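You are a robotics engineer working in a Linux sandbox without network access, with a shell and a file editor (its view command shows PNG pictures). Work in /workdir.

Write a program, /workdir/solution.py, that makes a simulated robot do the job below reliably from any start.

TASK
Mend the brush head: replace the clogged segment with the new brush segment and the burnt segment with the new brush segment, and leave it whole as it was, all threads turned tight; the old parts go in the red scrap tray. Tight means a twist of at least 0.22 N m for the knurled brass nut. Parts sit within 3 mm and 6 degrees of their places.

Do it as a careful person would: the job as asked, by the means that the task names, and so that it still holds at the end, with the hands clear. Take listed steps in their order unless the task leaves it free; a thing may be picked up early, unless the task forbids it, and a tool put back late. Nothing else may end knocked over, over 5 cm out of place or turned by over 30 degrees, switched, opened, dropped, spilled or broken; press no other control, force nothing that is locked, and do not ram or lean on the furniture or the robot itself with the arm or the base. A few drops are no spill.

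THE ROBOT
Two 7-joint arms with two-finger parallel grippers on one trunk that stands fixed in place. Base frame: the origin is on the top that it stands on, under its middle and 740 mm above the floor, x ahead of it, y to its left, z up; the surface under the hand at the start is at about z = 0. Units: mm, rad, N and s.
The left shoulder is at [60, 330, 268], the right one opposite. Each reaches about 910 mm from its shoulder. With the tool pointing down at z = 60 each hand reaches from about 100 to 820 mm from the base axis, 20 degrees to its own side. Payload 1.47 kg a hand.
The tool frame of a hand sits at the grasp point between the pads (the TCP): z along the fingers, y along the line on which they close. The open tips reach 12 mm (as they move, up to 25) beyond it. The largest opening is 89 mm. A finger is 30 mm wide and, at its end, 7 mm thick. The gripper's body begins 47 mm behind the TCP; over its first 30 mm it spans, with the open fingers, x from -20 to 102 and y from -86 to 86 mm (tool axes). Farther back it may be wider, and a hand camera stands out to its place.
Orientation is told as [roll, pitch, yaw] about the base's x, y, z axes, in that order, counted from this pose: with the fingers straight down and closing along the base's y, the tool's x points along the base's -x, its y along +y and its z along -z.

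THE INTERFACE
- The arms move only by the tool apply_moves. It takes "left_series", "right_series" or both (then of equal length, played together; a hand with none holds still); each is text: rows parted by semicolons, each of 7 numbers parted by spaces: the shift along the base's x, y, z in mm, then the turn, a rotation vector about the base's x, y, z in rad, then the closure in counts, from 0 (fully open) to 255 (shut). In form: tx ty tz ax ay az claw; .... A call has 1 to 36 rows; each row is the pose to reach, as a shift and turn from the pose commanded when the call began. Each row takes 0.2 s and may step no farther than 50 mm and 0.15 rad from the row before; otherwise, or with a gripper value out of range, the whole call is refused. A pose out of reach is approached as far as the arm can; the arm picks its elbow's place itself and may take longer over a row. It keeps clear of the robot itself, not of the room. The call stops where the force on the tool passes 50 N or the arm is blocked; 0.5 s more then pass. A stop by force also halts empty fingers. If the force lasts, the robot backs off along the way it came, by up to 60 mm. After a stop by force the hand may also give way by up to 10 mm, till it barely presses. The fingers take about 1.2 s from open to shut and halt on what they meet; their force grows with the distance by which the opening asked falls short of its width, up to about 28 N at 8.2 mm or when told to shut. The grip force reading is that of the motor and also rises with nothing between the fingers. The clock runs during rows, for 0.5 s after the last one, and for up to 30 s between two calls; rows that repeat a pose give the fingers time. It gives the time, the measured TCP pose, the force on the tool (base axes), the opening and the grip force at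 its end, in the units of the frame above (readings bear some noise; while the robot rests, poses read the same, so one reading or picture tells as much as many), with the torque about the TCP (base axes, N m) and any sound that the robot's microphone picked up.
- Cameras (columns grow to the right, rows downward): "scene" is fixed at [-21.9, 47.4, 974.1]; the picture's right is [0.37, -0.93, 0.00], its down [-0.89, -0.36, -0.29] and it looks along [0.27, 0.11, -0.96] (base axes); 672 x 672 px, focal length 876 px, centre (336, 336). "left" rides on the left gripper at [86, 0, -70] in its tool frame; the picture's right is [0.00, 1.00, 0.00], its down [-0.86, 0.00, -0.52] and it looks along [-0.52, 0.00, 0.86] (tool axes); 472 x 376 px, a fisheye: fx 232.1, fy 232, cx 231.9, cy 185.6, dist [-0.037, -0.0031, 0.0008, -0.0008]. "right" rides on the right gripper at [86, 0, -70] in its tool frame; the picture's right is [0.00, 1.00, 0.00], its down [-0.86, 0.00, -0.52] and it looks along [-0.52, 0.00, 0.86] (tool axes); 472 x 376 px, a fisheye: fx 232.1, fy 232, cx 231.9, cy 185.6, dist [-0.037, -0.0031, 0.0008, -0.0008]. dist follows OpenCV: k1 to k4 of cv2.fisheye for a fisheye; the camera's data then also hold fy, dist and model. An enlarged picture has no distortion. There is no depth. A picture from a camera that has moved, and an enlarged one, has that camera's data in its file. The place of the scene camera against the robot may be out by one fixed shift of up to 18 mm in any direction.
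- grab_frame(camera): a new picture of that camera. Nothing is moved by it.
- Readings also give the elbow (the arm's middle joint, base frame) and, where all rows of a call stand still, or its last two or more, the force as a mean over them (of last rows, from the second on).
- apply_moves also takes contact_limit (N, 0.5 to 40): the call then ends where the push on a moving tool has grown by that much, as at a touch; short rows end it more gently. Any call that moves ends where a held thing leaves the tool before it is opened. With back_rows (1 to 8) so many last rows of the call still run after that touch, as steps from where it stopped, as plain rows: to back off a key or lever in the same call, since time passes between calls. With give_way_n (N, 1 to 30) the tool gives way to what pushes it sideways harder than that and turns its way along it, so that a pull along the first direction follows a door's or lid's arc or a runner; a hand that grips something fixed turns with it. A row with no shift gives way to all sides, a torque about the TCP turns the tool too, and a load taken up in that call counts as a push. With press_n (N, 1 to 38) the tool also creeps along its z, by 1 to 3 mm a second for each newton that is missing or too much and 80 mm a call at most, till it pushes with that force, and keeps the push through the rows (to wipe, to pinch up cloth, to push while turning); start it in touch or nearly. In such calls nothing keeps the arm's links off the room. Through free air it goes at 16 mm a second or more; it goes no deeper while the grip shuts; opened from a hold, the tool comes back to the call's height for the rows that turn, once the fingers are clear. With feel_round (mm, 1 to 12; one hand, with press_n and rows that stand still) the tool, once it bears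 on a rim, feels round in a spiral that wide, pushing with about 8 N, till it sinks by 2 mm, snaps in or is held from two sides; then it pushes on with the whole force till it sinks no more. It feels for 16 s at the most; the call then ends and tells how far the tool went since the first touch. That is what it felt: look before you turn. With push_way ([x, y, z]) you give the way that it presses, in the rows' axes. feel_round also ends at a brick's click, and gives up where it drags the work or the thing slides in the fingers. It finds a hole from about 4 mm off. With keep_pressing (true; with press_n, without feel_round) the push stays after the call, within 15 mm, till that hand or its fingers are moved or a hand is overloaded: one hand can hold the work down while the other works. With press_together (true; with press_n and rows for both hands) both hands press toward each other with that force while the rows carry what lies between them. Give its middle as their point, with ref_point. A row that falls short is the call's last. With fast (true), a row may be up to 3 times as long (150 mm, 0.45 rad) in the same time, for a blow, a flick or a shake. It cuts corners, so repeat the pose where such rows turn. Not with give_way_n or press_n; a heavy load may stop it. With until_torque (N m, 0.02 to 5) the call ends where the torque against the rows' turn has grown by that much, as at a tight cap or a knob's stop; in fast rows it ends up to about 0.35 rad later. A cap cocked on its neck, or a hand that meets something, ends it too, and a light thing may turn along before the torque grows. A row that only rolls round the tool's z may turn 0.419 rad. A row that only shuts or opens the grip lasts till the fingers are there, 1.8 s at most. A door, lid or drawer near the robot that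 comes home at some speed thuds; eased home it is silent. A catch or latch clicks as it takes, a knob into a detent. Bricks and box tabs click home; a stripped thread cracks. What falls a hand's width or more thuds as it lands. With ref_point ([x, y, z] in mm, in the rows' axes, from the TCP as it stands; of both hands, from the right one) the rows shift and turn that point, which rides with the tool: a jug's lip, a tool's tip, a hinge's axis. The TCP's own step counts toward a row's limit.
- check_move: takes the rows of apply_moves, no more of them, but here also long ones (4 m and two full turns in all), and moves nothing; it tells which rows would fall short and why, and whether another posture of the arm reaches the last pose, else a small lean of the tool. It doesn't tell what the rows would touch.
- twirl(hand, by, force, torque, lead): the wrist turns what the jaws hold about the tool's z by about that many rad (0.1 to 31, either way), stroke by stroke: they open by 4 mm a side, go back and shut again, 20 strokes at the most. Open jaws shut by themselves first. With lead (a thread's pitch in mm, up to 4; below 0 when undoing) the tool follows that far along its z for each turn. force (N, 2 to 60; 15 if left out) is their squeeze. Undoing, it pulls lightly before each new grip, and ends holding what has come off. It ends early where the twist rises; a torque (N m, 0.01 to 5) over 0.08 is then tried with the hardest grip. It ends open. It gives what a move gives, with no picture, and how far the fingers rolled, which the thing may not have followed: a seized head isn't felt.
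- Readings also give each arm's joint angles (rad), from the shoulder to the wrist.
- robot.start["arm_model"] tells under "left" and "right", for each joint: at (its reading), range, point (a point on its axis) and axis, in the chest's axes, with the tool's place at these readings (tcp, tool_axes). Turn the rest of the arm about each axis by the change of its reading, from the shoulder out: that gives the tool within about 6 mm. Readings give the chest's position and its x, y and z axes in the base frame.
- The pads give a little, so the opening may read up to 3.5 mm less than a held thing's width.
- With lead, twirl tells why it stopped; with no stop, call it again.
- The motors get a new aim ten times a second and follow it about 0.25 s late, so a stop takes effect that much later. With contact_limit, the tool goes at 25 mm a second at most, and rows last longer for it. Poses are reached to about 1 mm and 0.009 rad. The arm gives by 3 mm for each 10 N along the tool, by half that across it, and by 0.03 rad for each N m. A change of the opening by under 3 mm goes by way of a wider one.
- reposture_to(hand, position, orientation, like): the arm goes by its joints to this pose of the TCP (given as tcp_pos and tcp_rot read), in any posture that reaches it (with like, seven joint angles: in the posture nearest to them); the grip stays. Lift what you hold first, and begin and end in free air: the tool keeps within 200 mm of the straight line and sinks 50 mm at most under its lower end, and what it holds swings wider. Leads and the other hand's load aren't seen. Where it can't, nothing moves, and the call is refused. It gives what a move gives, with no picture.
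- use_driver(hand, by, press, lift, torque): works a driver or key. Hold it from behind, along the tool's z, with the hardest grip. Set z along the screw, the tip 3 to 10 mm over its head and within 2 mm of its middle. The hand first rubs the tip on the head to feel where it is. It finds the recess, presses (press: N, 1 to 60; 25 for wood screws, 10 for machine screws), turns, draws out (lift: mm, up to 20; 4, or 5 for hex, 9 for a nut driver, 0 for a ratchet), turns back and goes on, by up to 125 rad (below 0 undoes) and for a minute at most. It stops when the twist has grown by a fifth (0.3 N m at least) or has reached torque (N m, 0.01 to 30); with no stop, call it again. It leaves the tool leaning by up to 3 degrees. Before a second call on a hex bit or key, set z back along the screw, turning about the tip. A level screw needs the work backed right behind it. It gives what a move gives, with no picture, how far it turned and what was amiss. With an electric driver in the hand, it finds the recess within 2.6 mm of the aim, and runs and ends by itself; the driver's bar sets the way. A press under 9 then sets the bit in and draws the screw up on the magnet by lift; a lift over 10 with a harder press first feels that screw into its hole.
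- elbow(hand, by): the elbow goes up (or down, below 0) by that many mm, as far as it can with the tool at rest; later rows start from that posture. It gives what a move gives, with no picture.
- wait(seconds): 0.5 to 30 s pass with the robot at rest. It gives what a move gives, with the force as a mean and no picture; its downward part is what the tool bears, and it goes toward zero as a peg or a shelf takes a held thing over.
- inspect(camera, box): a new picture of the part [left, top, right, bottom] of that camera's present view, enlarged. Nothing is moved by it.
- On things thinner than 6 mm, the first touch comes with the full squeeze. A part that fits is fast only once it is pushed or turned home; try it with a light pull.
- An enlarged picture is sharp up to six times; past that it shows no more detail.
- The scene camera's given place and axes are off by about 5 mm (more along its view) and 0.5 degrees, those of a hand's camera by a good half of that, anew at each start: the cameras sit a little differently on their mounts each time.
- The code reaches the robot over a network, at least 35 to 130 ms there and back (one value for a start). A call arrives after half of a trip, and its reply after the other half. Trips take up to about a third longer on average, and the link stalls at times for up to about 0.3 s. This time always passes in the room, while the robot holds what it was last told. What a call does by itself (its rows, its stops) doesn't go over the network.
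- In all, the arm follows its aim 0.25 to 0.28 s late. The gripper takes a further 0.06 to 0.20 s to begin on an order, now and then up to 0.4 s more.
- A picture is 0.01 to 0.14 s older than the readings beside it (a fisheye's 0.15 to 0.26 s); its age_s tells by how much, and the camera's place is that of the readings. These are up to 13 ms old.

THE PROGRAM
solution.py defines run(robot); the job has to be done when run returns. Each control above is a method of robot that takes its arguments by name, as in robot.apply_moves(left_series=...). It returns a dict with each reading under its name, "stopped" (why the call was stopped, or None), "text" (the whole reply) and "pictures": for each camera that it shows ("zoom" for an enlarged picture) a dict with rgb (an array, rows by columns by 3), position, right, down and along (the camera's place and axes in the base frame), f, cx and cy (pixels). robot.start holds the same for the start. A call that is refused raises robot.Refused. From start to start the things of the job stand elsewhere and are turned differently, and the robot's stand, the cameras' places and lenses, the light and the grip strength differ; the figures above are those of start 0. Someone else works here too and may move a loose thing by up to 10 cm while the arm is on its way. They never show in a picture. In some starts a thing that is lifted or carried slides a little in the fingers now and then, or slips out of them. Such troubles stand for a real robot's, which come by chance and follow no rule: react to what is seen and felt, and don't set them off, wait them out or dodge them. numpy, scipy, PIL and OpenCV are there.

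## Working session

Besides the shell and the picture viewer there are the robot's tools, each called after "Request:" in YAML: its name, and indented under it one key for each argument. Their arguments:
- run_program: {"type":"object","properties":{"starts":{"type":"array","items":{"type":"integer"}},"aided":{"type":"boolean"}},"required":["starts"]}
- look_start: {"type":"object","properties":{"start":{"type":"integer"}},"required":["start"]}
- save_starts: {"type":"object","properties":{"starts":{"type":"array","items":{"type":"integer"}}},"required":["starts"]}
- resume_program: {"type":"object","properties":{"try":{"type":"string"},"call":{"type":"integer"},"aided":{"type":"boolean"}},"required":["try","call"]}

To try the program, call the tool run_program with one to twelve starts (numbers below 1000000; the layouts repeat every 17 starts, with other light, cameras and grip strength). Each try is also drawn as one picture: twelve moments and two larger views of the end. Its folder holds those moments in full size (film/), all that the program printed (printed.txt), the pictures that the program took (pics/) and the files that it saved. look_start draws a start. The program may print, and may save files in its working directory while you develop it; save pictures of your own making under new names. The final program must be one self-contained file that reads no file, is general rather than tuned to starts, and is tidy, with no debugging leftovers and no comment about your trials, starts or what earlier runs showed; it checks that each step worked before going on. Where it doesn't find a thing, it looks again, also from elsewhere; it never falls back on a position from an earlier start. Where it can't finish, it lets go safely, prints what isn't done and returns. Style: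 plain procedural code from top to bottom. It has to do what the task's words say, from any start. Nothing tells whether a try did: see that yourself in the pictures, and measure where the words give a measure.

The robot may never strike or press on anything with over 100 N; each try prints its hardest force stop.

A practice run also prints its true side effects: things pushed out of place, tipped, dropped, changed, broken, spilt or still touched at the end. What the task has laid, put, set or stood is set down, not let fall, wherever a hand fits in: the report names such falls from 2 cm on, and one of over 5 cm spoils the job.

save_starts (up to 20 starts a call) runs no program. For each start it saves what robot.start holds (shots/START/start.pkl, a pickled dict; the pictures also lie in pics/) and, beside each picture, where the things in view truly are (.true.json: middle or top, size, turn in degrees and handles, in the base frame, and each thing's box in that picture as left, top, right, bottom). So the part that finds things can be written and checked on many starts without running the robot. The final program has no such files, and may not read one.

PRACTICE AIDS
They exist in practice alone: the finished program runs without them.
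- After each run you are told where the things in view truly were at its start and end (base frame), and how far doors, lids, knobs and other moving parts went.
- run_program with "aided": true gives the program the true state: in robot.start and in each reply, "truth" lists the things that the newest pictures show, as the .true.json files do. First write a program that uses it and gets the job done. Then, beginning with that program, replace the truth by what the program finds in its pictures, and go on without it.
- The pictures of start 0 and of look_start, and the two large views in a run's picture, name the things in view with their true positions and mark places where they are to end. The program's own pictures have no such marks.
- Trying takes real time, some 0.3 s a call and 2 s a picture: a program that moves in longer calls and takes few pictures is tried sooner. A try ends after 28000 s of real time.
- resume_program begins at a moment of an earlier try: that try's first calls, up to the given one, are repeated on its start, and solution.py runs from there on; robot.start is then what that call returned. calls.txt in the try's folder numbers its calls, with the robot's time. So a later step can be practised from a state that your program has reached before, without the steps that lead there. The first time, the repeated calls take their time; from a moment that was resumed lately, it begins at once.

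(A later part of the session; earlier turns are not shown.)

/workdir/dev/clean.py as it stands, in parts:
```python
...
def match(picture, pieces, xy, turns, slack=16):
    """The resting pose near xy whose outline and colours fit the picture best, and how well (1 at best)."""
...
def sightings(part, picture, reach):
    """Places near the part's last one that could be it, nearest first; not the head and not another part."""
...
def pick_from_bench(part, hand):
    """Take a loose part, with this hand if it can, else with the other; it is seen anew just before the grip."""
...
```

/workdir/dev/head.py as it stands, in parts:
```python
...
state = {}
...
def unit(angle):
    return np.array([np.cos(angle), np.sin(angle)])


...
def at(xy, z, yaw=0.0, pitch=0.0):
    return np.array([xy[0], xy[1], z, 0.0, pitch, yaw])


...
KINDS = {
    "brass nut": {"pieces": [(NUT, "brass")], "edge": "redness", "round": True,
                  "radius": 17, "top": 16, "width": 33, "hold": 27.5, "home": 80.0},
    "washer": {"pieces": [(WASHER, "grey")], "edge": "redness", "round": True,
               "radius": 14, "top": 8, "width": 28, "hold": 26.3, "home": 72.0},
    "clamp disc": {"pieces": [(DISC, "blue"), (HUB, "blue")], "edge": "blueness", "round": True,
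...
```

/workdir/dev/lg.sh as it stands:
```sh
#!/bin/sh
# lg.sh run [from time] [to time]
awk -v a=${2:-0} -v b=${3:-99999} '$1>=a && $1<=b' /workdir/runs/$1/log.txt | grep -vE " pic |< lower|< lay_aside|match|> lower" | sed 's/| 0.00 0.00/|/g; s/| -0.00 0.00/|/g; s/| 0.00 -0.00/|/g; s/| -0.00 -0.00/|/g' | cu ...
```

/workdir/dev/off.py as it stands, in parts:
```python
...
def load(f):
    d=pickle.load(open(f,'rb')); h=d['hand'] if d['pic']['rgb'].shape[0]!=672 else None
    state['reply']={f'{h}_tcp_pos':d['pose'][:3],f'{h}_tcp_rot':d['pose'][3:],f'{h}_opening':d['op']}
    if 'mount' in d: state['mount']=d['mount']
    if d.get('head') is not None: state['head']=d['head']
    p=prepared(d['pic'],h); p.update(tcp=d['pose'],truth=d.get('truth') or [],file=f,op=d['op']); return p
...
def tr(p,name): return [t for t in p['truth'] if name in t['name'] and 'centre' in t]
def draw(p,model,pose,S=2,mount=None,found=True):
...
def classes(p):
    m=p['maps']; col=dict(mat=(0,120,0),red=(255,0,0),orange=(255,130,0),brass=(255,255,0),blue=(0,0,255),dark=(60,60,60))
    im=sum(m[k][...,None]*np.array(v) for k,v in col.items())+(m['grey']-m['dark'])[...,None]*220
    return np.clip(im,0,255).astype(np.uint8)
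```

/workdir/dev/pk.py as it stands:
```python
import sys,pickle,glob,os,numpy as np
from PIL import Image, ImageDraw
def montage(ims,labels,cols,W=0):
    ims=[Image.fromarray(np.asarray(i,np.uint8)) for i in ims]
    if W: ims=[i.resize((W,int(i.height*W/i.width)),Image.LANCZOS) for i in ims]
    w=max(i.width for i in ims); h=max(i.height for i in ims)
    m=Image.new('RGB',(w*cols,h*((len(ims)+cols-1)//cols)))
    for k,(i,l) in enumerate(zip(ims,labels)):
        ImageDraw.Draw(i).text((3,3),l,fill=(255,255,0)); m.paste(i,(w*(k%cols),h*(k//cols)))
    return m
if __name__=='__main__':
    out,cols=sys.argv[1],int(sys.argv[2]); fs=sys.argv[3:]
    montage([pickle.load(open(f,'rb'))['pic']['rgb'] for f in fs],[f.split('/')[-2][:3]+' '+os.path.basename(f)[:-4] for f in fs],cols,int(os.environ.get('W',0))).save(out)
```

Request:
run_program:
  starts: [34,35,36,37,39,42,43,44,45,47,48,50]
  aided: true

```text
start 34: the program ran to its end; ended at 439 s after 588 calls; force stops 0; side effects: none; picture: runs/022_start34/film.png
truly, at the start (base frame, mm): brush segment middle [142.0, 244.0, 26.0], turned -51.0 degrees; brush segment middle [317.0, 220.0, 72.0], turned -30.0 degrees; brush segment middle [317.0, 280.0, 72.0], turned 30.0 degrees; brush segment middle [265.0, 310.0, 72.0], turned 90.0 degrees; brush segment middle [300.0, 116.0, 26.0], turned 34.0 degrees; brush segment middle [213.0, 220.0, 72.0], turned -150.0 degrees; clamp disc middle [265.0, 250.0, 63.0], turned -90.0 degrees; steel washer middle [265.0, 250.0, 76.0], turned -90.0 degrees; knurled brass nut middle [265.0, 250.0, 88.0], turned -90.0 degrees; clogged segment middle [265.0, 190.0, 72.0], turned -90.0 degrees; burnt segment middle [213.0, 280.0, 72.0], turned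 150.0 degrees; red scrap tray top [283.0, 413.0, 4.0], turned -107.0 degrees; scrap tray middle [283.0, 413.0, 18.0], turned -107.0 degrees; leaflet middle [498.0, 189.0, 133.0], turned -89.0 degrees; dust mask box middle [535.0, 730.0, 35.0], turned -84.0 degrees; thread paste tin middle [535.0, -220.0, 35.0], turned -95.0 degrees
truly, at the end (base frame, mm): brush segment middle [142.0, 244.0, 26.0], turned -51.0 degrees; brush segment middle [317.0, 220.0, 72.0], turned -30.0 degrees; brush segment middle [317.0, 280.0, 72.0], turned 30.0 degrees; brush segment middle [265.0, 310.0, 72.0], turned 90.0 degrees; brush segment middle [265.0, 190.0, 72.0], turned -90.0 degrees; brush segment middle [213.0, 220.0, 72.0], turned -150.0 degrees; clamp disc middle [234.0, -23.0, 9.0], turned -90.0 degrees; steel washer middle [329.0, 42.0, 4.0], turned -87.0 degrees; knurled brass nut middle [210.0, 91.0, 8.0], turned 33.0 degrees; clogged segment middle [116.0, 58.0, 26.0], turned 0.0 degrees; burnt segment middle [293.0, 100.0, 26.0], turned 120.0 degrees; red scrap tray top [283.0, 413.0, 4.0], turned -107.0 degrees; leaflet middle [498.0, 189.0, 133.0], turned -89.0 degrees
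Stopped: the new segment could not be picked up. Not done: replace the burnt segment; put disc, washer and nut back and turn the nut tight; put the old segments in the scrap tray.
sim time 439

start 35: the program ran to its end; ended at 616 s after 341 calls; force stops 0; side effects: none; picture: runs/022_start35/film.png
truly, at the start (base frame, mm): brush segment middle [264.0, -57.0, 26.0], turned 119.0 degrees; brush segment middle [450.0, 73.0, 72.0], turned -75.0 degrees; brush segment middle [493.0, 115.0, 72.0], turned -15.0 degrees; brush segment middle [477.0, 173.0, 72.0], turned 45.0 degrees; brush segment middle [185.0, 113.0, 26.0], turned 55.0 degrees; brush segment middle [377.0, 146.0, 72.0], turned 165.0 degrees; clamp disc middle [435.0, 131.0, 63.0], turned -135.0 degrees; knurled brass nut middle [435.0, 131.0, 88.0], turned -135.0 degrees; clogged segment middle [393.0, 88.0, 72.0], turned -135.0 degrees; burnt segment middle [419.0, 189.0, 72.0], turned 105.0 degrees; red scrap tray top [548.0, 236.0, 4.0], turned -25.0 degrees; leaflet middle [582.0, -66.0, 133.0], turned -136.0 degrees; scrap tray middle [548.0, 236.0, 18.0], turned -25.0 degrees
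truly, at the end (base frame, mm): brush segment middle [393.0, 89.0, 72.0], turned -134.0 degrees; brush segment middle [450.0, 73.0, 72.0], turned -75.0 degrees; brush segment middle [493.0, 115.0, 72.0], turned -14.0 degrees; brush segment middle [477.0, 173.0, 72.0], turned 46.0 degrees; brush segment middle [419.0, 189.0, 72.0], turned 106.0 degrees; brush segment middle [377.0, 146.0, 72.0], turned 166.0 degrees; clamp disc middle [435.0, 131.0, 63.0], turned -128.0 degrees; steel washer middle [434.0, 131.0, 76.0], turned -136.0 degrees; knurled brass nut middle [435.0, 131.0, 88.0], turned -62.0 degrees; clogged segment middle [585.0, 219.0, 30.0], turned 156.0 degrees; burnt segment middle [519.0, 258.0, 30.0], turned 156.0 degrees; red scrap tray top [548.0, 236.0, 4.0], turned -25.0 degrees; leaflet middle [582.0, -66.0, 133.0], turned -136.0 degrees; scrap tray middle [548.0, 236.0, 18.0], turned -25.0 degrees
The nut is tight, with a twist of 0.40 N m.
sim time 616

start 36: the program ran to its end; ended at 619 s after 316 calls; force stops 0; side effects: none; picture: runs/022_start36/film.png
truly, at the start (base frame, mm): brush segment middle [347.0, -187.0, 26.0], turned -130.0 degrees; brush segment middle [450.0, 73.0, 72.0], turned -75.0 degrees; brush segment middle [493.0, 115.0, 72.0], turned -15.0 degrees; brush segment middle [477.0, 173.0, 72.0], turned 45.0 degrees; brush segment middle [296.0, -70.0, 26.0], turned -127.0 degrees; brush segment middle [377.0, 146.0, 72.0], turned 165.0 degrees; clamp disc middle [435.0, 131.0, 63.0], turned -135.0 degrees; knurled brass nut middle [435.0, 131.0, 88.0], turned -135.0 degrees; clogged segment middle [393.0, 88.0, 72.0], turned -135.0 degrees; burnt segment middle [419.0, 189.0, 72.0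], turned 105.0 degrees; red scrap tray top [517.0, 247.0, 4.0], turned -49.0 degrees; leaflet middle [636.0, 25.0, 133.0], turned -135.0 degrees; scrap tray middle [517.0, 247.0, 18.0], turned -49.0 degrees
truly, at the end (base frame, mm): brush segment middle [419.0, 188.0, 72.0], turned 106.0 degrees; brush segment middle [450.0, 73.0, 72.0], turned -75.0 degrees; brush segment middle [493.0, 116.0, 72.0], turned -14.0 degrees; brush segment middle [477.0, 173.0, 72.0], turned 45.0 degrees; brush segment middle [393.0, 89.0, 72.0], turned -134.0 degrees; brush segment middle [377.0, 146.0, 72.0], turned 166.0 degrees; clamp disc middle [435.0, 131.0, 63.0], turned -128.0 degrees; steel washer middle [435.0, 131.0, 76.0], turned -136.0 degrees; knurled brass nut middle [435.0, 131.0, 88.0], turned 27.0 degrees; clogged segment middle [490.0, 277.0, 30.0], turned 132.0 degrees; burnt segment middle [545.0, 228.0, 30.0], turned 129.0 degrees; leaflet middle [636.0, 25.0, 133.0], turned -135.0 degrees; scrap tray middle [517.0, 247.0, 18.0], turned -49.0 degrees
The nut is tight, with a twist of 0.39 N m.
sim time 619

start 37: the program ran to its end; ended at 773 s after 406 calls; force stops 0; side effects: none; picture: runs/022_start37/film.png
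truly, at the start (base frame, mm): brush segment middle [199.0, 99.0, 26.0], turned 158.0 degrees; brush segment middle [317.0, 220.0, 72.0], turned -30.0 degrees; brush segment middle [317.0, 280.0, 72.0], turned 30.0 degrees; brush segment middle [265.0, 310.0, 72.0], turned 90.0 degrees; brush segment middle [325.0, 101.0, 26.0], turned 48.0 degrees; brush segment middle [213.0, 220.0, 72.0], turned -150.0 degrees; clamp disc middle [265.0, 250.0, 63.0], turned -90.0 degrees; steel washer middle [265.0, 250.0, 76.0], turned -90.0 degrees; knurled brass nut middle [265.0, 250.0, 88.0], turned -90.0 degrees; clogged segment middle [265.0, 190.0, 72.0], turned -90.0 degrees; burnt segment middle [213.0, 280.0, 72.0], turned 150.0 degrees; red scrap tray top [299.0, 402.0, 4.0], turned 161.0 degrees; leaflet middle [514.0, 250.0, 133.0], turned -90.0 degrees; scrap tray middle [299.0, 402.0, 18.0], turned 161.0 degrees; thread paste tin middle [535.0, -220.0, 35.0], turned -95.0 degrees; dust mask box middle [535.0, 730.0, 35.0], turned -84.0 degrees
truly, at the end (base frame, mm): brush segment middle [213.0, 280.0, 72.0], turned 151.0 degrees; brush segment middle [317.0, 220.0, 72.0], turned -29.0 degrees; brush segment middle [317.0, 280.0, 72.0], turned 31.0 degrees; brush segment middle [265.0, 310.0, 72.0], turned 90.0 degrees; brush segment middle [265.0, 190.0, 72.0], turned -89.0 degrees; brush segment middle [213.0, 220.0, 72.0], turned -149.0 degrees; clamp disc middle [265.0, 250.0, 63.0], turned -75.0 degrees; steel washer middle [266.0, 250.0, 76.0], turned -81.0 degrees; knurled brass nut middle [265.0, 250.0, 88.0], turned 106.0 degrees; clogged segment middle [206.0, -68.0, 26.0], turned -150.0 degrees; burnt segment middle [335.0, 95.0, 26.0], turned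 150.0 degrees; red scrap tray top [299.0, 402.0, 4.0], turned 161.0 degrees; thread paste tin middle [535.0, -220.0, 35.0], turned -95.0 degrees
The nut is tight, with a twist of 0.37 N m.
Stopped: the clogged segment could not be picked up. Not done: put the old segments in the scrap tray.
sim time 773

start 39: the program ran to its end; ended at 659 s after 331 calls; force stops 0; side effects: none; picture: runs/022_start39/film.png
truly, at the start (base frame, mm): brush segment middle [385.0, -21.0, 26.0], turned 2.0 degrees; brush segment middle [450.0, 73.0, 72.0], turned -75.0 degrees; brush segment middle [493.0, 115.0, 72.0], turned -15.0 degrees; brush segment middle [477.0, 173.0, 72.0], turned 45.0 degrees; brush segment middle [229.0, -139.0, 26.0], turned -12.0 degrees; brush segment middle [377.0, 146.0, 72.0], turned 165.0 degrees; clamp disc middle [435.0, 131.0, 63.0], turned -135.0 degrees; steel washer middle [435.0, 131.0, 76.0], turned -135.0 degrees; knurled brass nut middle [435.0, 131.0, 88.0], turned -135.0 degrees; clogged segment middle [393.0, 88.0, 72.0], turned -135.0 degrees; burnt segment middle [419.0, 189.0, 72.0], turned 105.0 degrees; red scrap tray top [605.0, 272.0, 4.0], turned -135.0 degrees; leaflet middle [536.0, -95.0, 133.0], turned -132.0 degrees; scrap tray middle [605.0, 272.0, 18.0], turned -135.0 degrees; thread paste tin middle [293.0, -392.0, 35.0], turned -140.0 degrees
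truly, at the end (base frame, mm): brush segment middle [393.0, 88.0, 72.0], turned -134.0 degrees; brush segment middle [451.0, 73.0, 72.0], turned -75.0 degrees; brush segment middle [493.0, 116.0, 72.0], turned -14.0 degrees; brush segment middle [477.0, 173.0, 72.0], turned 46.0 degrees; brush segment middle [419.0, 189.0, 72.0], turned 106.0 degrees; brush segment middle [377.0, 146.0, 72.0], turned 166.0 degrees; clamp disc middle [435.0, 131.0, 63.0], turned -127.0 degrees; steel washer middle [435.0, 131.0, 76.0], turned -131.0 degrees; knurled brass nut middle [435.0, 131.0, 88.0], turned 57.0 degrees; clogged segment middle [627.0, 296.0, 30.0], turned -135.0 degrees; burnt segment middle [580.0, 249.0, 30.0], turned -135.0 degrees; red scrap tray top [605.0, 272.0, 4.0], turned -135.0 degrees; leaflet middle [536.0, -95.0, 133.0], turned -132.0 degrees; scrap tray middle [605.0, 272.0, 18.0], turned -135.0 degrees
The nut is tight, with a twist of 0.35 N m.
sim time 659

start 42: the program ran to its end; ended at 658 s after 355 calls; force stops 0; side effects: none; picture: runs/022_start42/film.png
truly, at the start (base frame, mm): brush segment middle [175.0, 109.0, 26.0], turned 39.0 degrees; brush segment middle [309.0, -68.0, 72.0], turned -75.0 degrees; brush segment middle [351.0, -26.0, 72.0], turned -15.0 degrees; brush segment middle [336.0, 32.0, 72.0], turned 45.0 degrees; brush segment middle [164.0, -59.0, 26.0], turned -85.0 degrees; brush segment middle [236.0, 5.0, 72.0], turned 165.0 degrees; clamp disc middle [293.0, -11.0, 63.0], turned -135.0 degrees; steel washer middle [293.0, -11.0, 76.0], turned -135.0 degrees; knurled brass nut middle [293.0, -11.0, 88.0], turned -135.0 degrees; clogged segment middle [251.0, -53.0, 72.0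], turned -135.0 degrees; burnt segment middle [278.0, 47.0, 72.0], turned 105.0 degrees; red scrap tray top [463.0, 131.0, 4.0], turned -135.0 degrees; scrap tray middle [463.0, 131.0, 18.0], turned -135.0 degrees; leaflet middle [492.0, -158.0, 133.0], turned -132.0 degrees
truly, at the end (base frame, mm): brush segment middle [278.0, 47.0, 72.0], turned 105.0 degrees; brush segment middle [309.0, -68.0, 72.0], turned -75.0 degrees; brush segment middle [351.0, -26.0, 72.0], turned -14.0 degrees; brush segment middle [336.0, 32.0, 72.0], turned 46.0 degrees; brush segment middle [251.0, -53.0, 72.0], turned -134.0 degrees; brush segment middle [236.0, 5.0, 72.0], turned 166.0 degrees; clamp disc middle [294.0, -11.0, 63.0], turned -126.0 degrees; steel washer middle [293.0, -11.0, 76.0], turned -120.0 degrees; knurled brass nut middle [293.0, -11.0, 88.0], turned 25.0 degrees; clogged segment middle [488.0, 155.0, 30.0], turned -135.0 degrees; burnt segment middle [438.0, 106.0, 30.0], turned -135.0 degrees; red scrap tray top [463.0, 131.0, 4.0], turned -135.0 degrees; leaflet middle [492.0, -158.0, 133.0], turned -132.0 degrees; scrap tray middle [463.0, 131.0, 18.0], turned -135.0 degrees
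The nut is tight, with a twist of 0.41 N m.
sim time 658

start 43: the program ran to its end; ended at 642 s after 349 calls; force stops 0; side effects: none; picture: runs/022_start43/film.png
truly, at the start (base frame, mm): brush segment middle [229.0, -219.0, 26.0], turned -105.0 degrees; brush segment middle [422.0, -115.0, 72.0], turned 15.0 degrees; brush segment middle [380.0, -73.0, 72.0], turned 75.0 degrees; brush segment middle [322.0, -88.0, 72.0], turned 135.0 degrees; brush segment middle [375.0, -262.0, 26.0], turned 168.0 degrees; brush segment middle [349.0, -189.0, 72.0], turned -105.0 degrees; clamp disc middle [364.0, -131.0, 63.0], turned -45.0 degrees; steel washer middle [364.0, -131.0, 76.0], turned -45.0 degrees; knurled brass nut middle [364.0, -131.0, 88.0], turned -45.0 degrees; clogged segment middle [407.0, -173.0, 72.0], turned -45.0 degrees; burnt segment middle [306.0, -146.0, 72.0], turned -165.0 degrees; red scrap tray top [223.0, 39.0, 4.0], turned -45.0 degrees; leaflet middle [558.0, 2.0, 133.0], turned -51.0 degrees; scrap tray middle [223.0, 39.0, 18.0], turned -45.0 degrees
truly, at the end (base frame, mm): brush segment middle [306.0, -146.0, 72.0], turned -164.0 degrees; brush segment middle [422.0, -115.0, 72.0], turned 16.0 degrees; brush segment middle [379.0, -73.0, 72.0], turned 76.0 degrees; brush segment middle [322.0, -89.0, 72.0], turned 136.0 degrees; brush segment middle [406.0, -173.0, 72.0], turned -44.0 degrees; brush segment middle [349.0, -188.0, 72.0], turned -104.0 degrees; clamp disc middle [365.0, -131.0, 63.0], turned -35.0 degrees; steel washer middle [365.0, -131.0, 76.0], turned -36.0 degrees; knurled brass nut middle [364.0, -131.0, 88.0], turned 28.0 degrees; clogged segment middle [198.0, 63.0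, 30.0], turned -45.0 degrees; burnt segment middle [248.0, 15.0, 30.0], turned -45.0 degrees; red scrap tray top [223.0, 39.0, 4.0], turned -45.0 degrees; leaflet middle [558.0, 2.0, 133.0], turned -51.0 degrees; scrap tray middle [223.0, 39.0, 18.0], turned -45.0 degrees
The nut is tight, with a twist of 0.39 N m.
sim time 642

start 44: the program ran to its end; ended at 613 s after 323 calls; force stops 0; side effects: none; picture: runs/022_start44/film.png
truly, at the start (base frame, mm): brush segment middle [214.0, -22.0, 26.0], turned -162.0 degrees; brush segment middle [450.0, 73.0, 72.0], turned -75.0 degrees; brush segment middle [493.0, 115.0, 72.0], turned -15.0 degrees; brush segment middle [477.0, 173.0, 72.0], turned 45.0 degrees; brush segment middle [192.0, 138.0, 26.0], turned -60.0 degrees; brush segment middle [377.0, 146.0, 72.0], turned 165.0 degrees; clamp disc middle [435.0, 131.0, 63.0], turned -135.0 degrees; knurled brass nut middle [435.0, 131.0, 88.0], turned -135.0 degrees; clogged segment middle [393.0, 88.0, 72.0], turned -135.0 degrees; burnt segment middle [419.0, 189.0, 72.0], turned 105.0 degrees; red scrap tray top [605.0, 272.0, 4.0], turned -135.0 degrees; leaflet middle [607.0, -24.0, 133.0], turned -141.0 degrees; scrap tray middle [605.0, 272.0, 18.0], turned -135.0 degrees
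truly, at the end (base frame, mm): brush segment middle [419.0, 188.0, 72.0], turned 106.0 degrees; brush segment middle [450.0, 73.0, 72.0], turned -75.0 degrees; brush segment middle [493.0, 116.0, 72.0], turned -14.0 degrees; brush segment middle [477.0, 173.0, 72.0], turned 46.0 degrees; brush segment middle [393.0, 88.0, 72.0], turned -134.0 degrees; brush segment middle [377.0, 146.0, 72.0], turned 166.0 degrees; clamp disc middle [435.0, 130.0, 63.0], turned -128.0 degrees; steel washer middle [435.0, 131.0, 76.0], turned -136.0 degrees; knurled brass nut middle [435.0, 131.0, 88.0], turned 67.0 degrees; clogged segment middle [576.0, 245.0, 30.0], turned -135.0 degrees; burnt segment middle [628.0, 296.0, 30.0], turned -135.0 degrees; red scrap tray top [605.0, 272.0, 4.0], turned -135.0 degrees; leaflet middle [607.0, -24.0, 133.0], turned -141.0 degrees; scrap tray middle [605.0, 272.0, 18.0], turned -135.0 degrees
The nut is tight, with a twist of 0.36 N m.
sim time 613

start 45: the program ran to its end; ended at 693 s after 374 calls; force stops 0; side effects: none; picture: runs/022_start45/film.png
truly, at the start (base frame, mm): brush segment middle [292.0, 69.0, 26.0], turned -108.0 degrees; brush segment middle [450.0, 73.0, 72.0], turned -75.0 degrees; brush segment middle [493.0, 115.0, 72.0], turned -15.0 degrees; brush segment middle [477.0, 173.0, 72.0], turned 45.0 degrees; brush segment middle [282.0, -142.0, 26.0], turned -107.0 degrees; brush segment middle [377.0, 146.0, 72.0], turned 165.0 degrees; clamp disc middle [435.0, 131.0, 63.0], turned -135.0 degrees; steel washer middle [435.0, 131.0, 76.0], turned -135.0 degrees; knurled brass nut middle [435.0, 131.0, 88.0], turned -135.0 degrees; clogged segment middle [393.0, 88.0,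 72.0], turned -135.0 degrees; burnt segment middle [419.0, 189.0, 72.0], turned 105.0 degrees; red scrap tray top [526.0, 259.0, 4.0], turned 164.0 degrees; scrap tray middle [526.0, 259.0, 18.0], turned 164.0 degrees; leaflet middle [645.0, 20.0, 133.0], turned -131.0 degrees
truly, at the end (base frame, mm): brush segment middle [393.0, 88.0, 72.0], turned -135.0 degrees; brush segment middle [451.0, 73.0, 72.0], turned -74.0 degrees; brush segment middle [493.0, 116.0, 72.0], turned -14.0 degrees; brush segment middle [477.0, 173.0, 72.0], turned 46.0 degrees; brush segment middle [419.0, 188.0, 72.0], turned 106.0 degrees; brush segment middle [377.0, 146.0, 72.0], turned 166.0 degrees; clamp disc middle [435.0, 131.0, 63.0], turned -127.0 degrees; steel washer middle [435.0, 131.0, 76.0], turned -163.0 degrees; knurled brass nut middle [435.0, 131.0, 88.0], turned -1.0 degrees; clogged segment middle [565.0, 249.0, 30.0], turned 165.0 degrees; burnt segment middle [493.0, 265.0, 30.0], turned 165.0 degrees; red scrap tray top [526.0, 259.0, 4.0], turned 164.0 degrees; leaflet middle [645.0, 20.0, 133.0], turned -131.0 degrees; scrap tray middle [526.0, 259.0, 18.0], turned 164.0 degrees
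The nut is tight, with a twist of 0.30 N m.
sim time 693

start 47: the program ran to its end; ended at 650 s after 359 calls; force stops 0; side effects: none; picture: runs/022_start47/film.png
truly, at the start (base frame, mm): brush segment middle [303.0, 198.0, 26.0], turned -162.0 degrees; brush segment middle [415.0, 38.0, 72.0], turned -75.0 degrees; brush segment middle [457.0, 80.0, 72.0], turned -15.0 degrees; brush segment middle [442.0, 138.0, 72.0], turned 45.0 degrees; brush segment middle [283.0, -59.0, 26.0], turned 70.0 degrees; brush segment middle [342.0, 111.0, 72.0], turned 165.0 degrees; clamp disc middle [400.0, 95.0, 63.0], turned -135.0 degrees; knurled brass nut middle [400.0, 95.0, 88.0], turned -135.0 degrees; clogged segment middle [357.0, 53.0, 72.0], turned -135.0 degrees; burnt segment middle [384.0, 153.0, 72.0], turned 105.0 degrees; red scrap tray top [504.0, 213.0, 4.0], turned 150.0 degrees; leaflet middle [575.0, -80.0, 133.0], turned -135.0 degrees; scrap tray middle [504.0, 213.0, 18.0], turned 150.0 degrees
truly, at the end (base frame, mm): brush segment middle [384.0, 153.0, 72.0], turned 106.0 degrees; brush segment middle [415.0, 38.0, 72.0], turned -74.0 degrees; brush segment middle [457.0, 80.0, 72.0], turned -14.0 degrees; brush segment middle [442.0, 138.0, 72.0], turned 46.0 degrees; brush segment middle [357.0, 53.0, 72.0], turned -134.0 degrees; brush segment middle [342.0, 111.0, 72.0], turned 165.0 degrees; clamp disc middle [399.0, 96.0, 63.0], turned -136.0 degrees; steel washer middle [399.0, 96.0, 76.0], turned -142.0 degrees; knurled brass nut middle [400.0, 95.0, 88.0], turned 60.0 degrees; clogged segment middle [539.0, 194.0, 30.0], turned 150.0 degrees; burnt segment middle [475.0, 228.0, 30.0], turned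 150.0 degrees; red scrap tray top [504.0, 213.0, 4.0], turned 150.0 degrees; leaflet middle [575.0, -80.0, 133.0], turned -135.0 degrees; scrap tray middle [504.0, 213.0, 18.0], turned 150.0 degrees
The nut is tight, with a twist of 0.32 N m.
sim time 650

start 48: the program ran to its end; ended at 771 s after 388 calls; force stops 0; side effects: none; picture: runs/022_start48/film.png
truly, at the start (base frame, mm): brush segment middle [263.0, 123.0, 26.0], turned 25.0 degrees; brush segment middle [317.0, 220.0, 72.0], turned -30.0 degrees; brush segment middle [317.0, 280.0, 72.0], turned 30.0 degrees; brush segment middle [265.0, 310.0, 72.0], turned 90.0 degrees; brush segment middle [337.0, 80.0, 26.0], turned 170.0 degrees; brush segment middle [213.0, 220.0, 72.0], turned -150.0 degrees; clamp disc middle [265.0, 250.0, 63.0], turned -90.0 degrees; steel washer middle [265.0, 250.0, 76.0], turned -90.0 degrees; knurled brass nut middle [265.0, 250.0, 88.0], turned -90.0 degrees; clogged segment middle [265.0, 190.0, 72.0], turned -90.0 degrees; burnt segment middle [213.0, 280.0, 72.0], turned 150.0 degrees; red scrap tray top [285.0, 470.0, 4.0], turned -90.0 degrees; scrap tray middle [285.0, 470.0, 18.0], turned -90.0 degrees; leaflet middle [497.0, 245.0, 133.0], turned -89.0 degrees; dust mask box middle [535.0, 730.0, 35.0], turned -84.0 degrees
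truly, at the end (base frame, mm): brush segment middle [265.0, 190.0, 72.0], turned -89.0 degrees; brush segment middle [317.0, 220.0, 72.0], turned -30.0 degrees; brush segment middle [317.0, 280.0, 72.0], turned 31.0 degrees; brush segment middle [265.0, 310.0, 72.0], turned 91.0 degrees; brush segment middle [213.0, 279.0, 72.0], turned 150.0 degrees; brush segment middle [213.0, 220.0, 72.0], turned -149.0 degrees; clamp disc middle [265.0, 250.0, 63.0], turned -105.0 degrees; steel washer middle [265.0, 250.0, 76.0], turned -75.0 degrees; knurled brass nut middle [265.0, 250.0, 88.0], turned 124.0 degrees; clogged segment middle [288.0, 429.0, 30.0], turned -90.0 degrees; burnt segment middle [287.0, 513.0, 30.0], turned -90.0 degrees; red scrap tray top [285.0, 470.0, 4.0], turned -90.0 degrees; scrap tray middle [285.0, 470.0, 18.0], turned -90.0 degrees; leaflet middle [497.0, 245.0, 133.0], turned -89.0 degrees; dust mask box middle [535.0, 730.0, 35.0], turned -84.0 degrees
The nut is tight, with a twist of 0.36 N m.
sim time 771

start 50: the program ran to its end; ended at 633 s after 337 calls; force stops 0; side effects: none; picture: runs/022_start50/film.png
truly, at the start (base frame, mm): brush segment middle [367.0, -31.0, 26.0], turned 3.0 degrees; brush segment middle [450.0, 73.0, 72.0], turned -75.0 degrees; brush segment middle [493.0, 115.0, 72.0], turned -15.0 degrees; brush segment middle [477.0, 173.0, 72.0], turned 45.0 degrees; brush segment middle [226.0, -119.0, 26.0], turned 170.0 degrees; brush segment middle [377.0, 146.0, 72.0], turned 165.0 degrees; clamp disc middle [435.0, 131.0, 63.0], turned -135.0 degrees; steel washer middle [435.0, 131.0, 76.0], turned -135.0 degrees; knurled brass nut middle [435.0, 131.0, 88.0], turned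 -135.0 degrees; clogged segment middle [393.0, 88.0, 72.0], turned -135.0 degrees; burnt segment middle [419.0, 189.0, 72.0], turned 105.0 degrees; red scrap tray top [605.0, 272.0, 4.0], turned -135.0 degrees; leaflet middle [563.0, -72.0, 133.0], turned -135.0 degrees; scrap tray middle [605.0, 272.0, 18.0], turned -135.0 degrees
truly, at the end (base frame, mm): brush segment middle [393.0, 88.0, 72.0], turned -134.0 degrees; brush segment middle [451.0, 73.0, 72.0], turned -75.0 degrees; brush segment middle [493.0, 115.0, 72.0], turned -14.0 degrees; brush segment middle [477.0, 173.0, 72.0], turned 46.0 degrees; brush segment middle [419.0, 188.0, 72.0], turned 106.0 degrees; brush segment middle [377.0, 146.0, 72.0], turned 166.0 degrees; clamp disc middle [435.0, 131.0, 63.0], turned -127.0 degrees; steel washer middle [435.0, 131.0, 76.0], turned -136.0 degrees; knurled brass nut middle [435.0, 131.0, 88.0], turned 2.0 degrees; clogged segment middle [576.0, 245.0, 30.0], turned -135.0 degrees; burnt segment middle [627.0, 296.0, 30.0], turned -135.0 degrees; red scrap tray top [605.0, 272.0, 4.0], turned -135.0 degrees; leaflet middle [563.0, -72.0, 133.0], turned -135.0 degrees; scrap tray middle [605.0, 272.0, 18.0], turned -135.0 degrees
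The nut is tight, with a twist of 0.33 N m.
sim time 633
```

```bash
cd /workdir && grep -n "pick_from_bench new segment" runs/022_start34/log.txt; W=230 dev/lg.sh 022_start34 385 440 | awk '!/check_move/ || c++<14'
```

```text
84:  250 > pick_from_bench new segment right
106:  288 > pick_from_bench new segment right
136:  363 > pick_from_bench new segment right
  390  check_move: right hand would fall short: row 6.., 14 (row 6: the arm would meet the other arm; short by 43.0 mm and 0.576 rad; no clear postur
  390  check_move: right hand would fall short: row 6.., 28 (row 6: the arm is stretched; short by 11.0 mm and 0.0 rad; no clear posture reaches the 
  390  check_move: right hand would fall short: row 13.., 21 (row 13: the arm would meet the other arm; short by 18.0 mm and 0.0 rad; no clear postur
  390  check_move: right hand would fall short: row 11.., 21 (row 11: the arm would meet the other arm; short by 6.0 mm and 0.0 rad; no clear posture
  390  check_move: right hand would fall short: row 7.., 14 (row 7: the arm would meet the other arm; short by 23.0 mm and 0.052 rad; no clear postur
  390  check_move: right hand would fall short: row 6.., 28 (row 6: the arm is stretched; short by 11.0 mm and 0.0 rad; no clear posture reaches the 
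  390  check_move: right hand would fall short: row 13.., 21 (row 13: the arm would meet the other arm; short by 18.0 mm and 0.0 rad; no clear postur
  390  check_move: right hand would fall short: row 11.., 21 (row 11: the arm would meet the other arm; short by 6.0 mm and 0.0 rad; no clear posture
  390  check_move: right hand would fall short: row 6.., 14 (row 6: the arm would meet the other arm; short by 31.0 mm and 0.14 rad; no clear posture
  390  check_move: right hand would fall short: row 6.., 28 (row 6: the arm is stretched; short by 11.0 mm and 0.0 rad; no clear posture reaches the 
  390  check_move: right hand would fall short: row 14.., 21 (row 14: the arm would meet the robot's body; short by 20.0 mm and 0.0 rad; no clear pos
  390  check_move: right hand would fall short: row 13.., 21 (row 13: the arm would meet the other arm; short by 5.0 mm and 0.0 rad; no clear posture
  390  check_move: right hand would fall short: row 6.., 14 (row 6: the arm would meet the other arm; short by 33.0 mm and 0.14 rad; no clear posture
  390  check_move: right hand would fall short: row 6.., 28 (row 6: the arm is stretched; short by 11.0 mm and 0.0 rad; no clear posture reaches the 
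  390  go_to_best 540 -> None 
  390  > take_turn left
  402  go_to_best 540 -> None 
  402  > take_turn right
  408  go_to_best 540 -> None 
  408  > take_turn left
  421  go_to_best 540 -> None 
  421  > take_turn right
  427  go_to_best 540 -> None 
  427  > take_turn left
  439  go_to_best 540 -> None 
  439 ! pick_from_bench Trouble the new segment could not be picked up
  439 > stand_back
```

```bash
cd /workdir && grep -n "> scrap\|> lay_aside\|let_go" runs/022_start37/log.txt | cut -c1-160; W=230 dev/lg.sh 022_start37 690 780 | awk '!/check_move/ || c++<10'; grep -l Dropped runs/022*/log.txt; grep -h "REPLY" runs/022*/log.txt | cut -c1-220 | head -20
```

```text
39:  138 > lay_aside brass nut right
43:  154   let_go brass nut bench [264.9 33.5 0.0 | 0.00 0.00 0.00]
49:  168 > lay_aside washer right
53:  184   let_go washer bench [168.9 25.5 0.0 | 0.00 0.00 0.00]
59:  197 > lay_aside clamp disc right
63:  214   let_go clamp disc bench [336.9 -54.5 0.0 | 0.00 0.00 -0.52]
72:  229 > scrap clogged segment
74:  232  > lay_aside clogged segment left
78:  246    let_go clogged segment bench [200.9 -70.5 0.0 | 0.00 0.00 -2.62]
100:  308  let_go new segment head [264.9 183.5 46.0 | 0.00 0.00 4.71]
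105:  322 > scrap burnt segment
107:  324  > lay_aside burnt segment left
111:  338    let_go burnt segment bench [328.9 97.5 0.0 | 0.00 0.00 2.62]
133:  375  let_go new segment head [207.8 282.6 46.0 | 0.00 0.00 2.62]
151:  426  let_go clamp disc head [264.9 249.5 54.0 | 0.00 0.00 0.00]
171:  481  let_go washer head [264.9 249.5 72.0 | 0.00 0.00 0.00]
208:  636  let_go brass nut head [264.9 249.5 80.0 | 0.00 0.00 0.00]
  690  locate clogged segment True [207.5 -69.7 0.0 | 0.52] TRUE-err [6.7, 1.3] z26.0 dyaw -180.0
  703  go_to_best 540 -> [207.5 -69.7 47.0 | 0.52] wrist -1.4 span 426
  705  locate clogged segment True [197.2 -69.8 0.0 | 3.67] TRUE-err [-3.6, 1.2] z26.0 dyaw 0.0
  718  go_to_best 540 -> [197.2 -69.8 47.0 | -2.62] wrist 1.8 span 423
  720  locate clogged segment True [207.9 -69.7 0.0 | 0.52] TRUE-err [7.1, 1.3] z26.0 dyaw -180.0
  733  go_to_best 540 -> [207.9 -69.7 47.0 | 0.52] wrist -1.4 span 426
  735  locate clogged segment True [196.6 -69.8 0.0 | 3.67] TRUE-err [-4.2, 1.2] z26.0 dyaw 0.0
  748  go_to_best 540 -> [196.6 -69.8 47.0 | -2.62] wrist 1.8 span 422
  750  locate clogged segment True [207.9 -70.4 0.0 | 0.52] TRUE-err [7.1, 0.6] z26.0 dyaw -180.0
  763  go_to_best 540 -> [207.9 -70.4 47.0 | 0.52] wrist -1.4 span 427
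  765  locate clogged segment True [196.9 -69.7 0.0 | 3.67] TRUE-err [-3.9, 1.3] z26.0 dyaw 0.0
  765 ! pick_from_bench Trouble the clogged segment could not be picked up
  765 > stand_back
  326  REPLY apply_moves {'press_n': 10, 'feel_round': 4} stopped= stopped in row 3 (right hand): it sank and bears again, or is held from two sides; the commanded pose is now the measured one | the right tool went since
  287  REPLY apply_moves {'press_n': 10, 'feel_round': 4} stopped= stopped in row 3 (left hand): it sank and bears again, or is held from two sides; the commanded pose is now the measured one | the left tool went since t
  466  REPLY apply_moves {'press_n': 10, 'feel_round': 4} stopped= stopped in row 3 (right hand): it sank and bears again, or is held from two sides; the commanded pose is now the measured one | the right tool went since
  309  REPLY apply_moves {'press_n': 10, 'feel_round': 4} stopped= stopped in row 3 (left hand): it sank and bears again, or is held from two sides; the commanded pose is now the measured one | the left tool went since t
  292  REPLY apply_moves {'press_n': 10, 'feel_round': 4} stopped= stopped in row 3 (right hand): it sank and bears again, or is held from two sides; the commanded pose is now the measured one | the right tool went since
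  286  REPLY apply_moves {'press_n': 10, 'feel_round': 4} stopped= stopped in row 3 (left hand): it sank and bears again, or is held from two sides; the commanded pose is now the measured one | the left tool went since t
  303  REPLY apply_moves {'press_n': 10, 'feel_round': 4} stopped= None | the left tool went since the first touch: [-0.4, 0.9, 0.2]
  459  REPLY apply_moves {'press_n': 10, 'feel_round': 4} stopped= stopped in row 3 (left hand): it sank and bears again, or is held from two sides; the commanded pose is now the measured one | the left tool went since t
  295  REPLY apply_moves {'press_n': 10, 'feel_round': 4} stopped= stopped in row 3 (left hand): it sank and bears again, or is held from two sides; the commanded pose is now the measured one | the left tool went since t
  425  REPLY apply_moves {'press_n': 10, 'feel_round': 4} stopped= None | the left tool went since the first touch: [-0.4, 0.5, -0.9]
  407  REPLY apply_moves {'press_n': 10, 'feel_round': 4} stopped= None | the right tool went since the first touch: [-0.8, -3.1, 0.7]
  308  REPLY apply_moves {'press_n': 10, 'feel_round': 4} stopped= stopped in row 3 (left hand): it sank and bears again, or is held from two sides; the commanded pose is now the measured one | the left tool went since t
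```

```bash
cd /workdir && ls runs/022_start37/*.pkl | tail -9; grep "locate" runs/022_start48/log.txt | cut -c1-200; grep -h "locate.*\(clogged\|burnt\)" runs/022_start{35,36,39,42}/log.txt | cut -c1-200; cat > /tmp/a.py <<'E'
exec(open('/workdir/dev/off.py').read())
fs=sorted(glob.glob(R+'022_start37/*pick_from_bench.pkl'))[-2:]+sorted(glob.glob(R+'022_start48/*pick_from_bench.pkl'))[-2:]
ims=[];ls=[]
for f in fs:
    p=load(f); ims+=[p['rgb'],classes(p)]; ls+=[f[-30:],'']
montage(ims,ls,4,400).save('/workdir/pics/a.png')
E
python3 /tmp/a.py
```

```text
runs/022_start37/s020_check_seated.pkl
runs/022_start37/s021_pick_from_bench.pkl
runs/022_start37/s022_pick_from_bench.pkl
runs/022_start37/s023_pick_from_bench.pkl
runs/022_start37/s024_pick_from_bench.pkl
runs/022_start37/s025_pick_from_bench.pkl
runs/022_start37/s026_pick_from_bench.pkl
runs/022_start37/s027_pick_from_bench.pkl
runs/022_start37/s028_pick_from_bench.pkl
  259   locate new segment True [269.1 124.1 0.0 | 0.00 0.00 0.39] TRUE-err [0.7, -1.5] z26.0 dyaw -2.5
  268  locate new segment True [268.8 124.7 0.0 | 0.00 0.00 0.39] TRUE-err [0.3, -0.9] z26.0 dyaw -2.5
  313  locate new segment True [258.4 104.5 0.0 | 0.00 0.00 4.19] TRUE-err [-0.6, -1.3] z26.0 dyaw 0.0
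  376   locate new segment True [330.1 80.5 0.0 | 0.00 0.00 2.88] TRUE-err [-1.0, -0.5] z26.0 dyaw -5.0
  384  locate new segment True [332.3 80.4 0.0 | 0.00 0.00 2.88] TRUE-err [1.2, -0.6] z26.0 dyaw -5.0
  446  locate clamp disc True [322.4 -54.4 0.0 | 0.00 0.00 0.00] TRUE-err [0.4, -0.4] z9.0 dyaw 120.0
  486  locate washer True [241.7 26.8 0.0 | 0.00 0.00 0.00] TRUE-err [0.7, -0.2] z4.0 dyaw 86.0
  528  locate brass nut True [186.7 82.0 0.0 | 0.00 0.00 0.00] TRUE-err [0.7, 0.0] z8.0 dyaw -3.0
  699  locate clogged segment True [152.5 -15.9 0.0 | 0.00 0.00 3.14] TRUE-err [-0.5, -0.9] z26.0 dyaw 0.0
  726  locate clogged segment True [289.6 420.2 0.0 | 0.00 0.00 4.71] TRUE-err [1.6, -2.8] z30.0 dyaw 0.0
  737  locate burnt segment True [255.3 107.8 0.0 | 0.00 0.00 2.09] TRUE-err [-1.7, 1.6] z26.0 dyaw 0.0
  766  locate burnt segment True [288.8 505.5 0.0 | 0.00 0.00 4.71] TRUE-err [1.8, -1.5] z30.0 dyaw 0.0
  249  locate clogged segment True [581.3 219.5 0.0 | 0.00 0.00 2.75] TRUE-err [1.8, -2.0] z30.0 dyaw 1.5
  334  locate burnt segment True [514.6 259.9 0.0 | 0.00 0.00 2.62] TRUE-err [1.0, -0.5] z30.0 dyaw -6.0
  248  locate clogged segment True [486.1 280.2 0.0 | 0.00 0.00 2.36] TRUE-err [0.1, -1.2] z30.0 dyaw 3.0
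  328  locate burnt segment True [545.0 225.9 0.0 | 0.00 0.00 5.50] TRUE-err [3.8, -6.8] z30.0 dyaw -174.0
  247  locate clogged segment True [623.5 292.8 0.0 | 0.00 0.00 3.93] TRUE-err [0.8, 1.1] z30.0 dyaw 0.0
  355  locate burnt segment True [576.4 246.4 0.0 | 0.00 0.00 3.93] TRUE-err [0.7, 1.7] z30.0 dyaw 0.0
  247  locate clogged segment True [482.7 150.1 0.0 | 0.00 0.00 3.93] TRUE-err [-1.1, -0.7] z30.0 dyaw 0.0
  366  locate burnt segment True [435.5 104.8 0.0 | 0.00 0.00 3.93] TRUE-err [1.7, 3.1] z30.0 dyaw 0.0
```

View /workdir/pics/a.png

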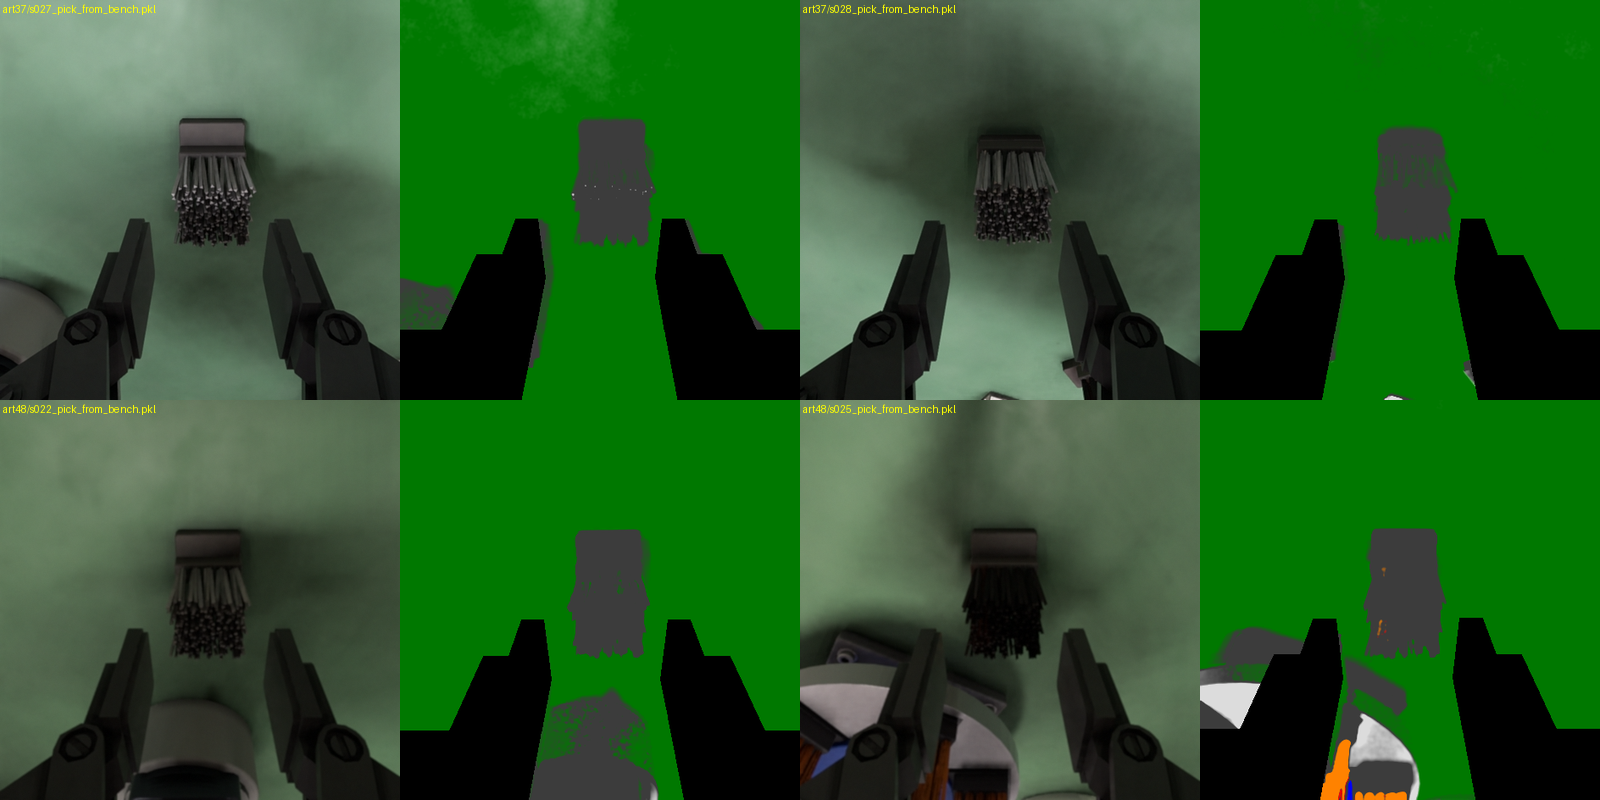

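```bash
cd /workdir && cat > /tmp/a.py <<'E'
exec(open('/workdir/dev/off.py').read())
fs=sorted(glob.glob(R+'022_start37/*pick_from_bench.pkl'))[-2:]+sorted(glob.glob(R+'022_start48/*pick_from_bench.pkl'))[-2:]
ims=[];ls=[]
for f in fs:
    p=load(f); d=pickle.load(open(f,'rb'))
    name='clogged' if 'burnt' not in f and 's025' not in f else 'burnt'
    t=tr(p,name)[0]; yaw=np.radians(t['yaw']); true=at(np.array(t['centre'][:2])+6*unit(yaw),0,yaw)
    K=KINDS['clogged segment']; state['parts']=[]
    s=sightings({**K,'pose':true},p,70); print(f[-34:],true,s, state['mount'][p['hand']])
    for slack in (16,26):
      for y in (yaw,yaw+np.pi):
        pose,q=match(p,K['pieces'],s[0],[(0,0,y)],slack); print('  ',slack,pose,round(q,3))
    ims+=[draw(p,K['pieces'],true)]; ls+=[f[-30:]]
montage(ims,ls,4,450).save('/workdir/pics/a.png')
E
python3 /tmp/a.py
```

```text
2_start37/s027_pick_from_bench.pkl [200.8  -71.     0.     0.     0.    -2.62] [array([205.85, -71.95]), array([226.8, -57. ])] [0. 0. 0. 0. 0. 0.]
   16 [205.66 -70.95   0.     0.     0.    -2.62] 0.666
   16 [208.05 -69.95   0.     0.     0.     0.52] 0.81
   26 [205.66 -70.95   0.     0.     0.    -2.62] 0.666
   26 [208.05 -69.95   0.     0.     0.     0.52] 0.81
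2_start37/s028_pick_from_bench.pkl [200.8  -71.     0.     0.     0.    -2.62] [array([205.17, -65.45]), array([180.3, -82.5])] [0. 0. 0. 0. 0. 0.]
   16 [196.97 -69.45   0.     0.     0.    -2.62] 0.661
   16 [196.36 -70.45   0.     0.     0.     0.52] 0.384
   26 [196.97 -69.45   0.     0.     0.    -2.62] 0.661
   26 [196.36 -70.45   0.     0.     0.     0.52] 0.384
2_start48/s022_pick_from_bench.pkl [153.   -15.     0.     0.     0.     3.14] [array([157.69, -16.12]), array([137.46, -16.  ]), array([ 86., -10.])] [0. 0. 0. 0. 0. 0.]
   16 [153.69 -16.12   0.     0.     0.     3.14] 0.693
   16 [154.69 -16.12   0.     0.     0.     6.28] 0.692
   26 [153.69 -16.12   0.     0.     0.     3.14] 0.693
   26 [154.69 -16.12   0.     0.     0.     6.28] 0.692
2_start48/s025_pick_from_bench.pkl [257.   106.2    0.     0.     0.     2.09] [array([259.07,  99.84]), array([247.55, 118.83])] [0. 0. 0. 0. 0. 0.]
   16 [255.07 108.04   0.     0.     0.     2.09] 0.749
   16 [257.07 104.64   0.     0.     0.     5.24] 0.726
   26 [255.07 108.04   0.     0.     0.     2.09] 0.749
   26 [257.07 104.64   0.     0.     0.     5.24] 0.726
```

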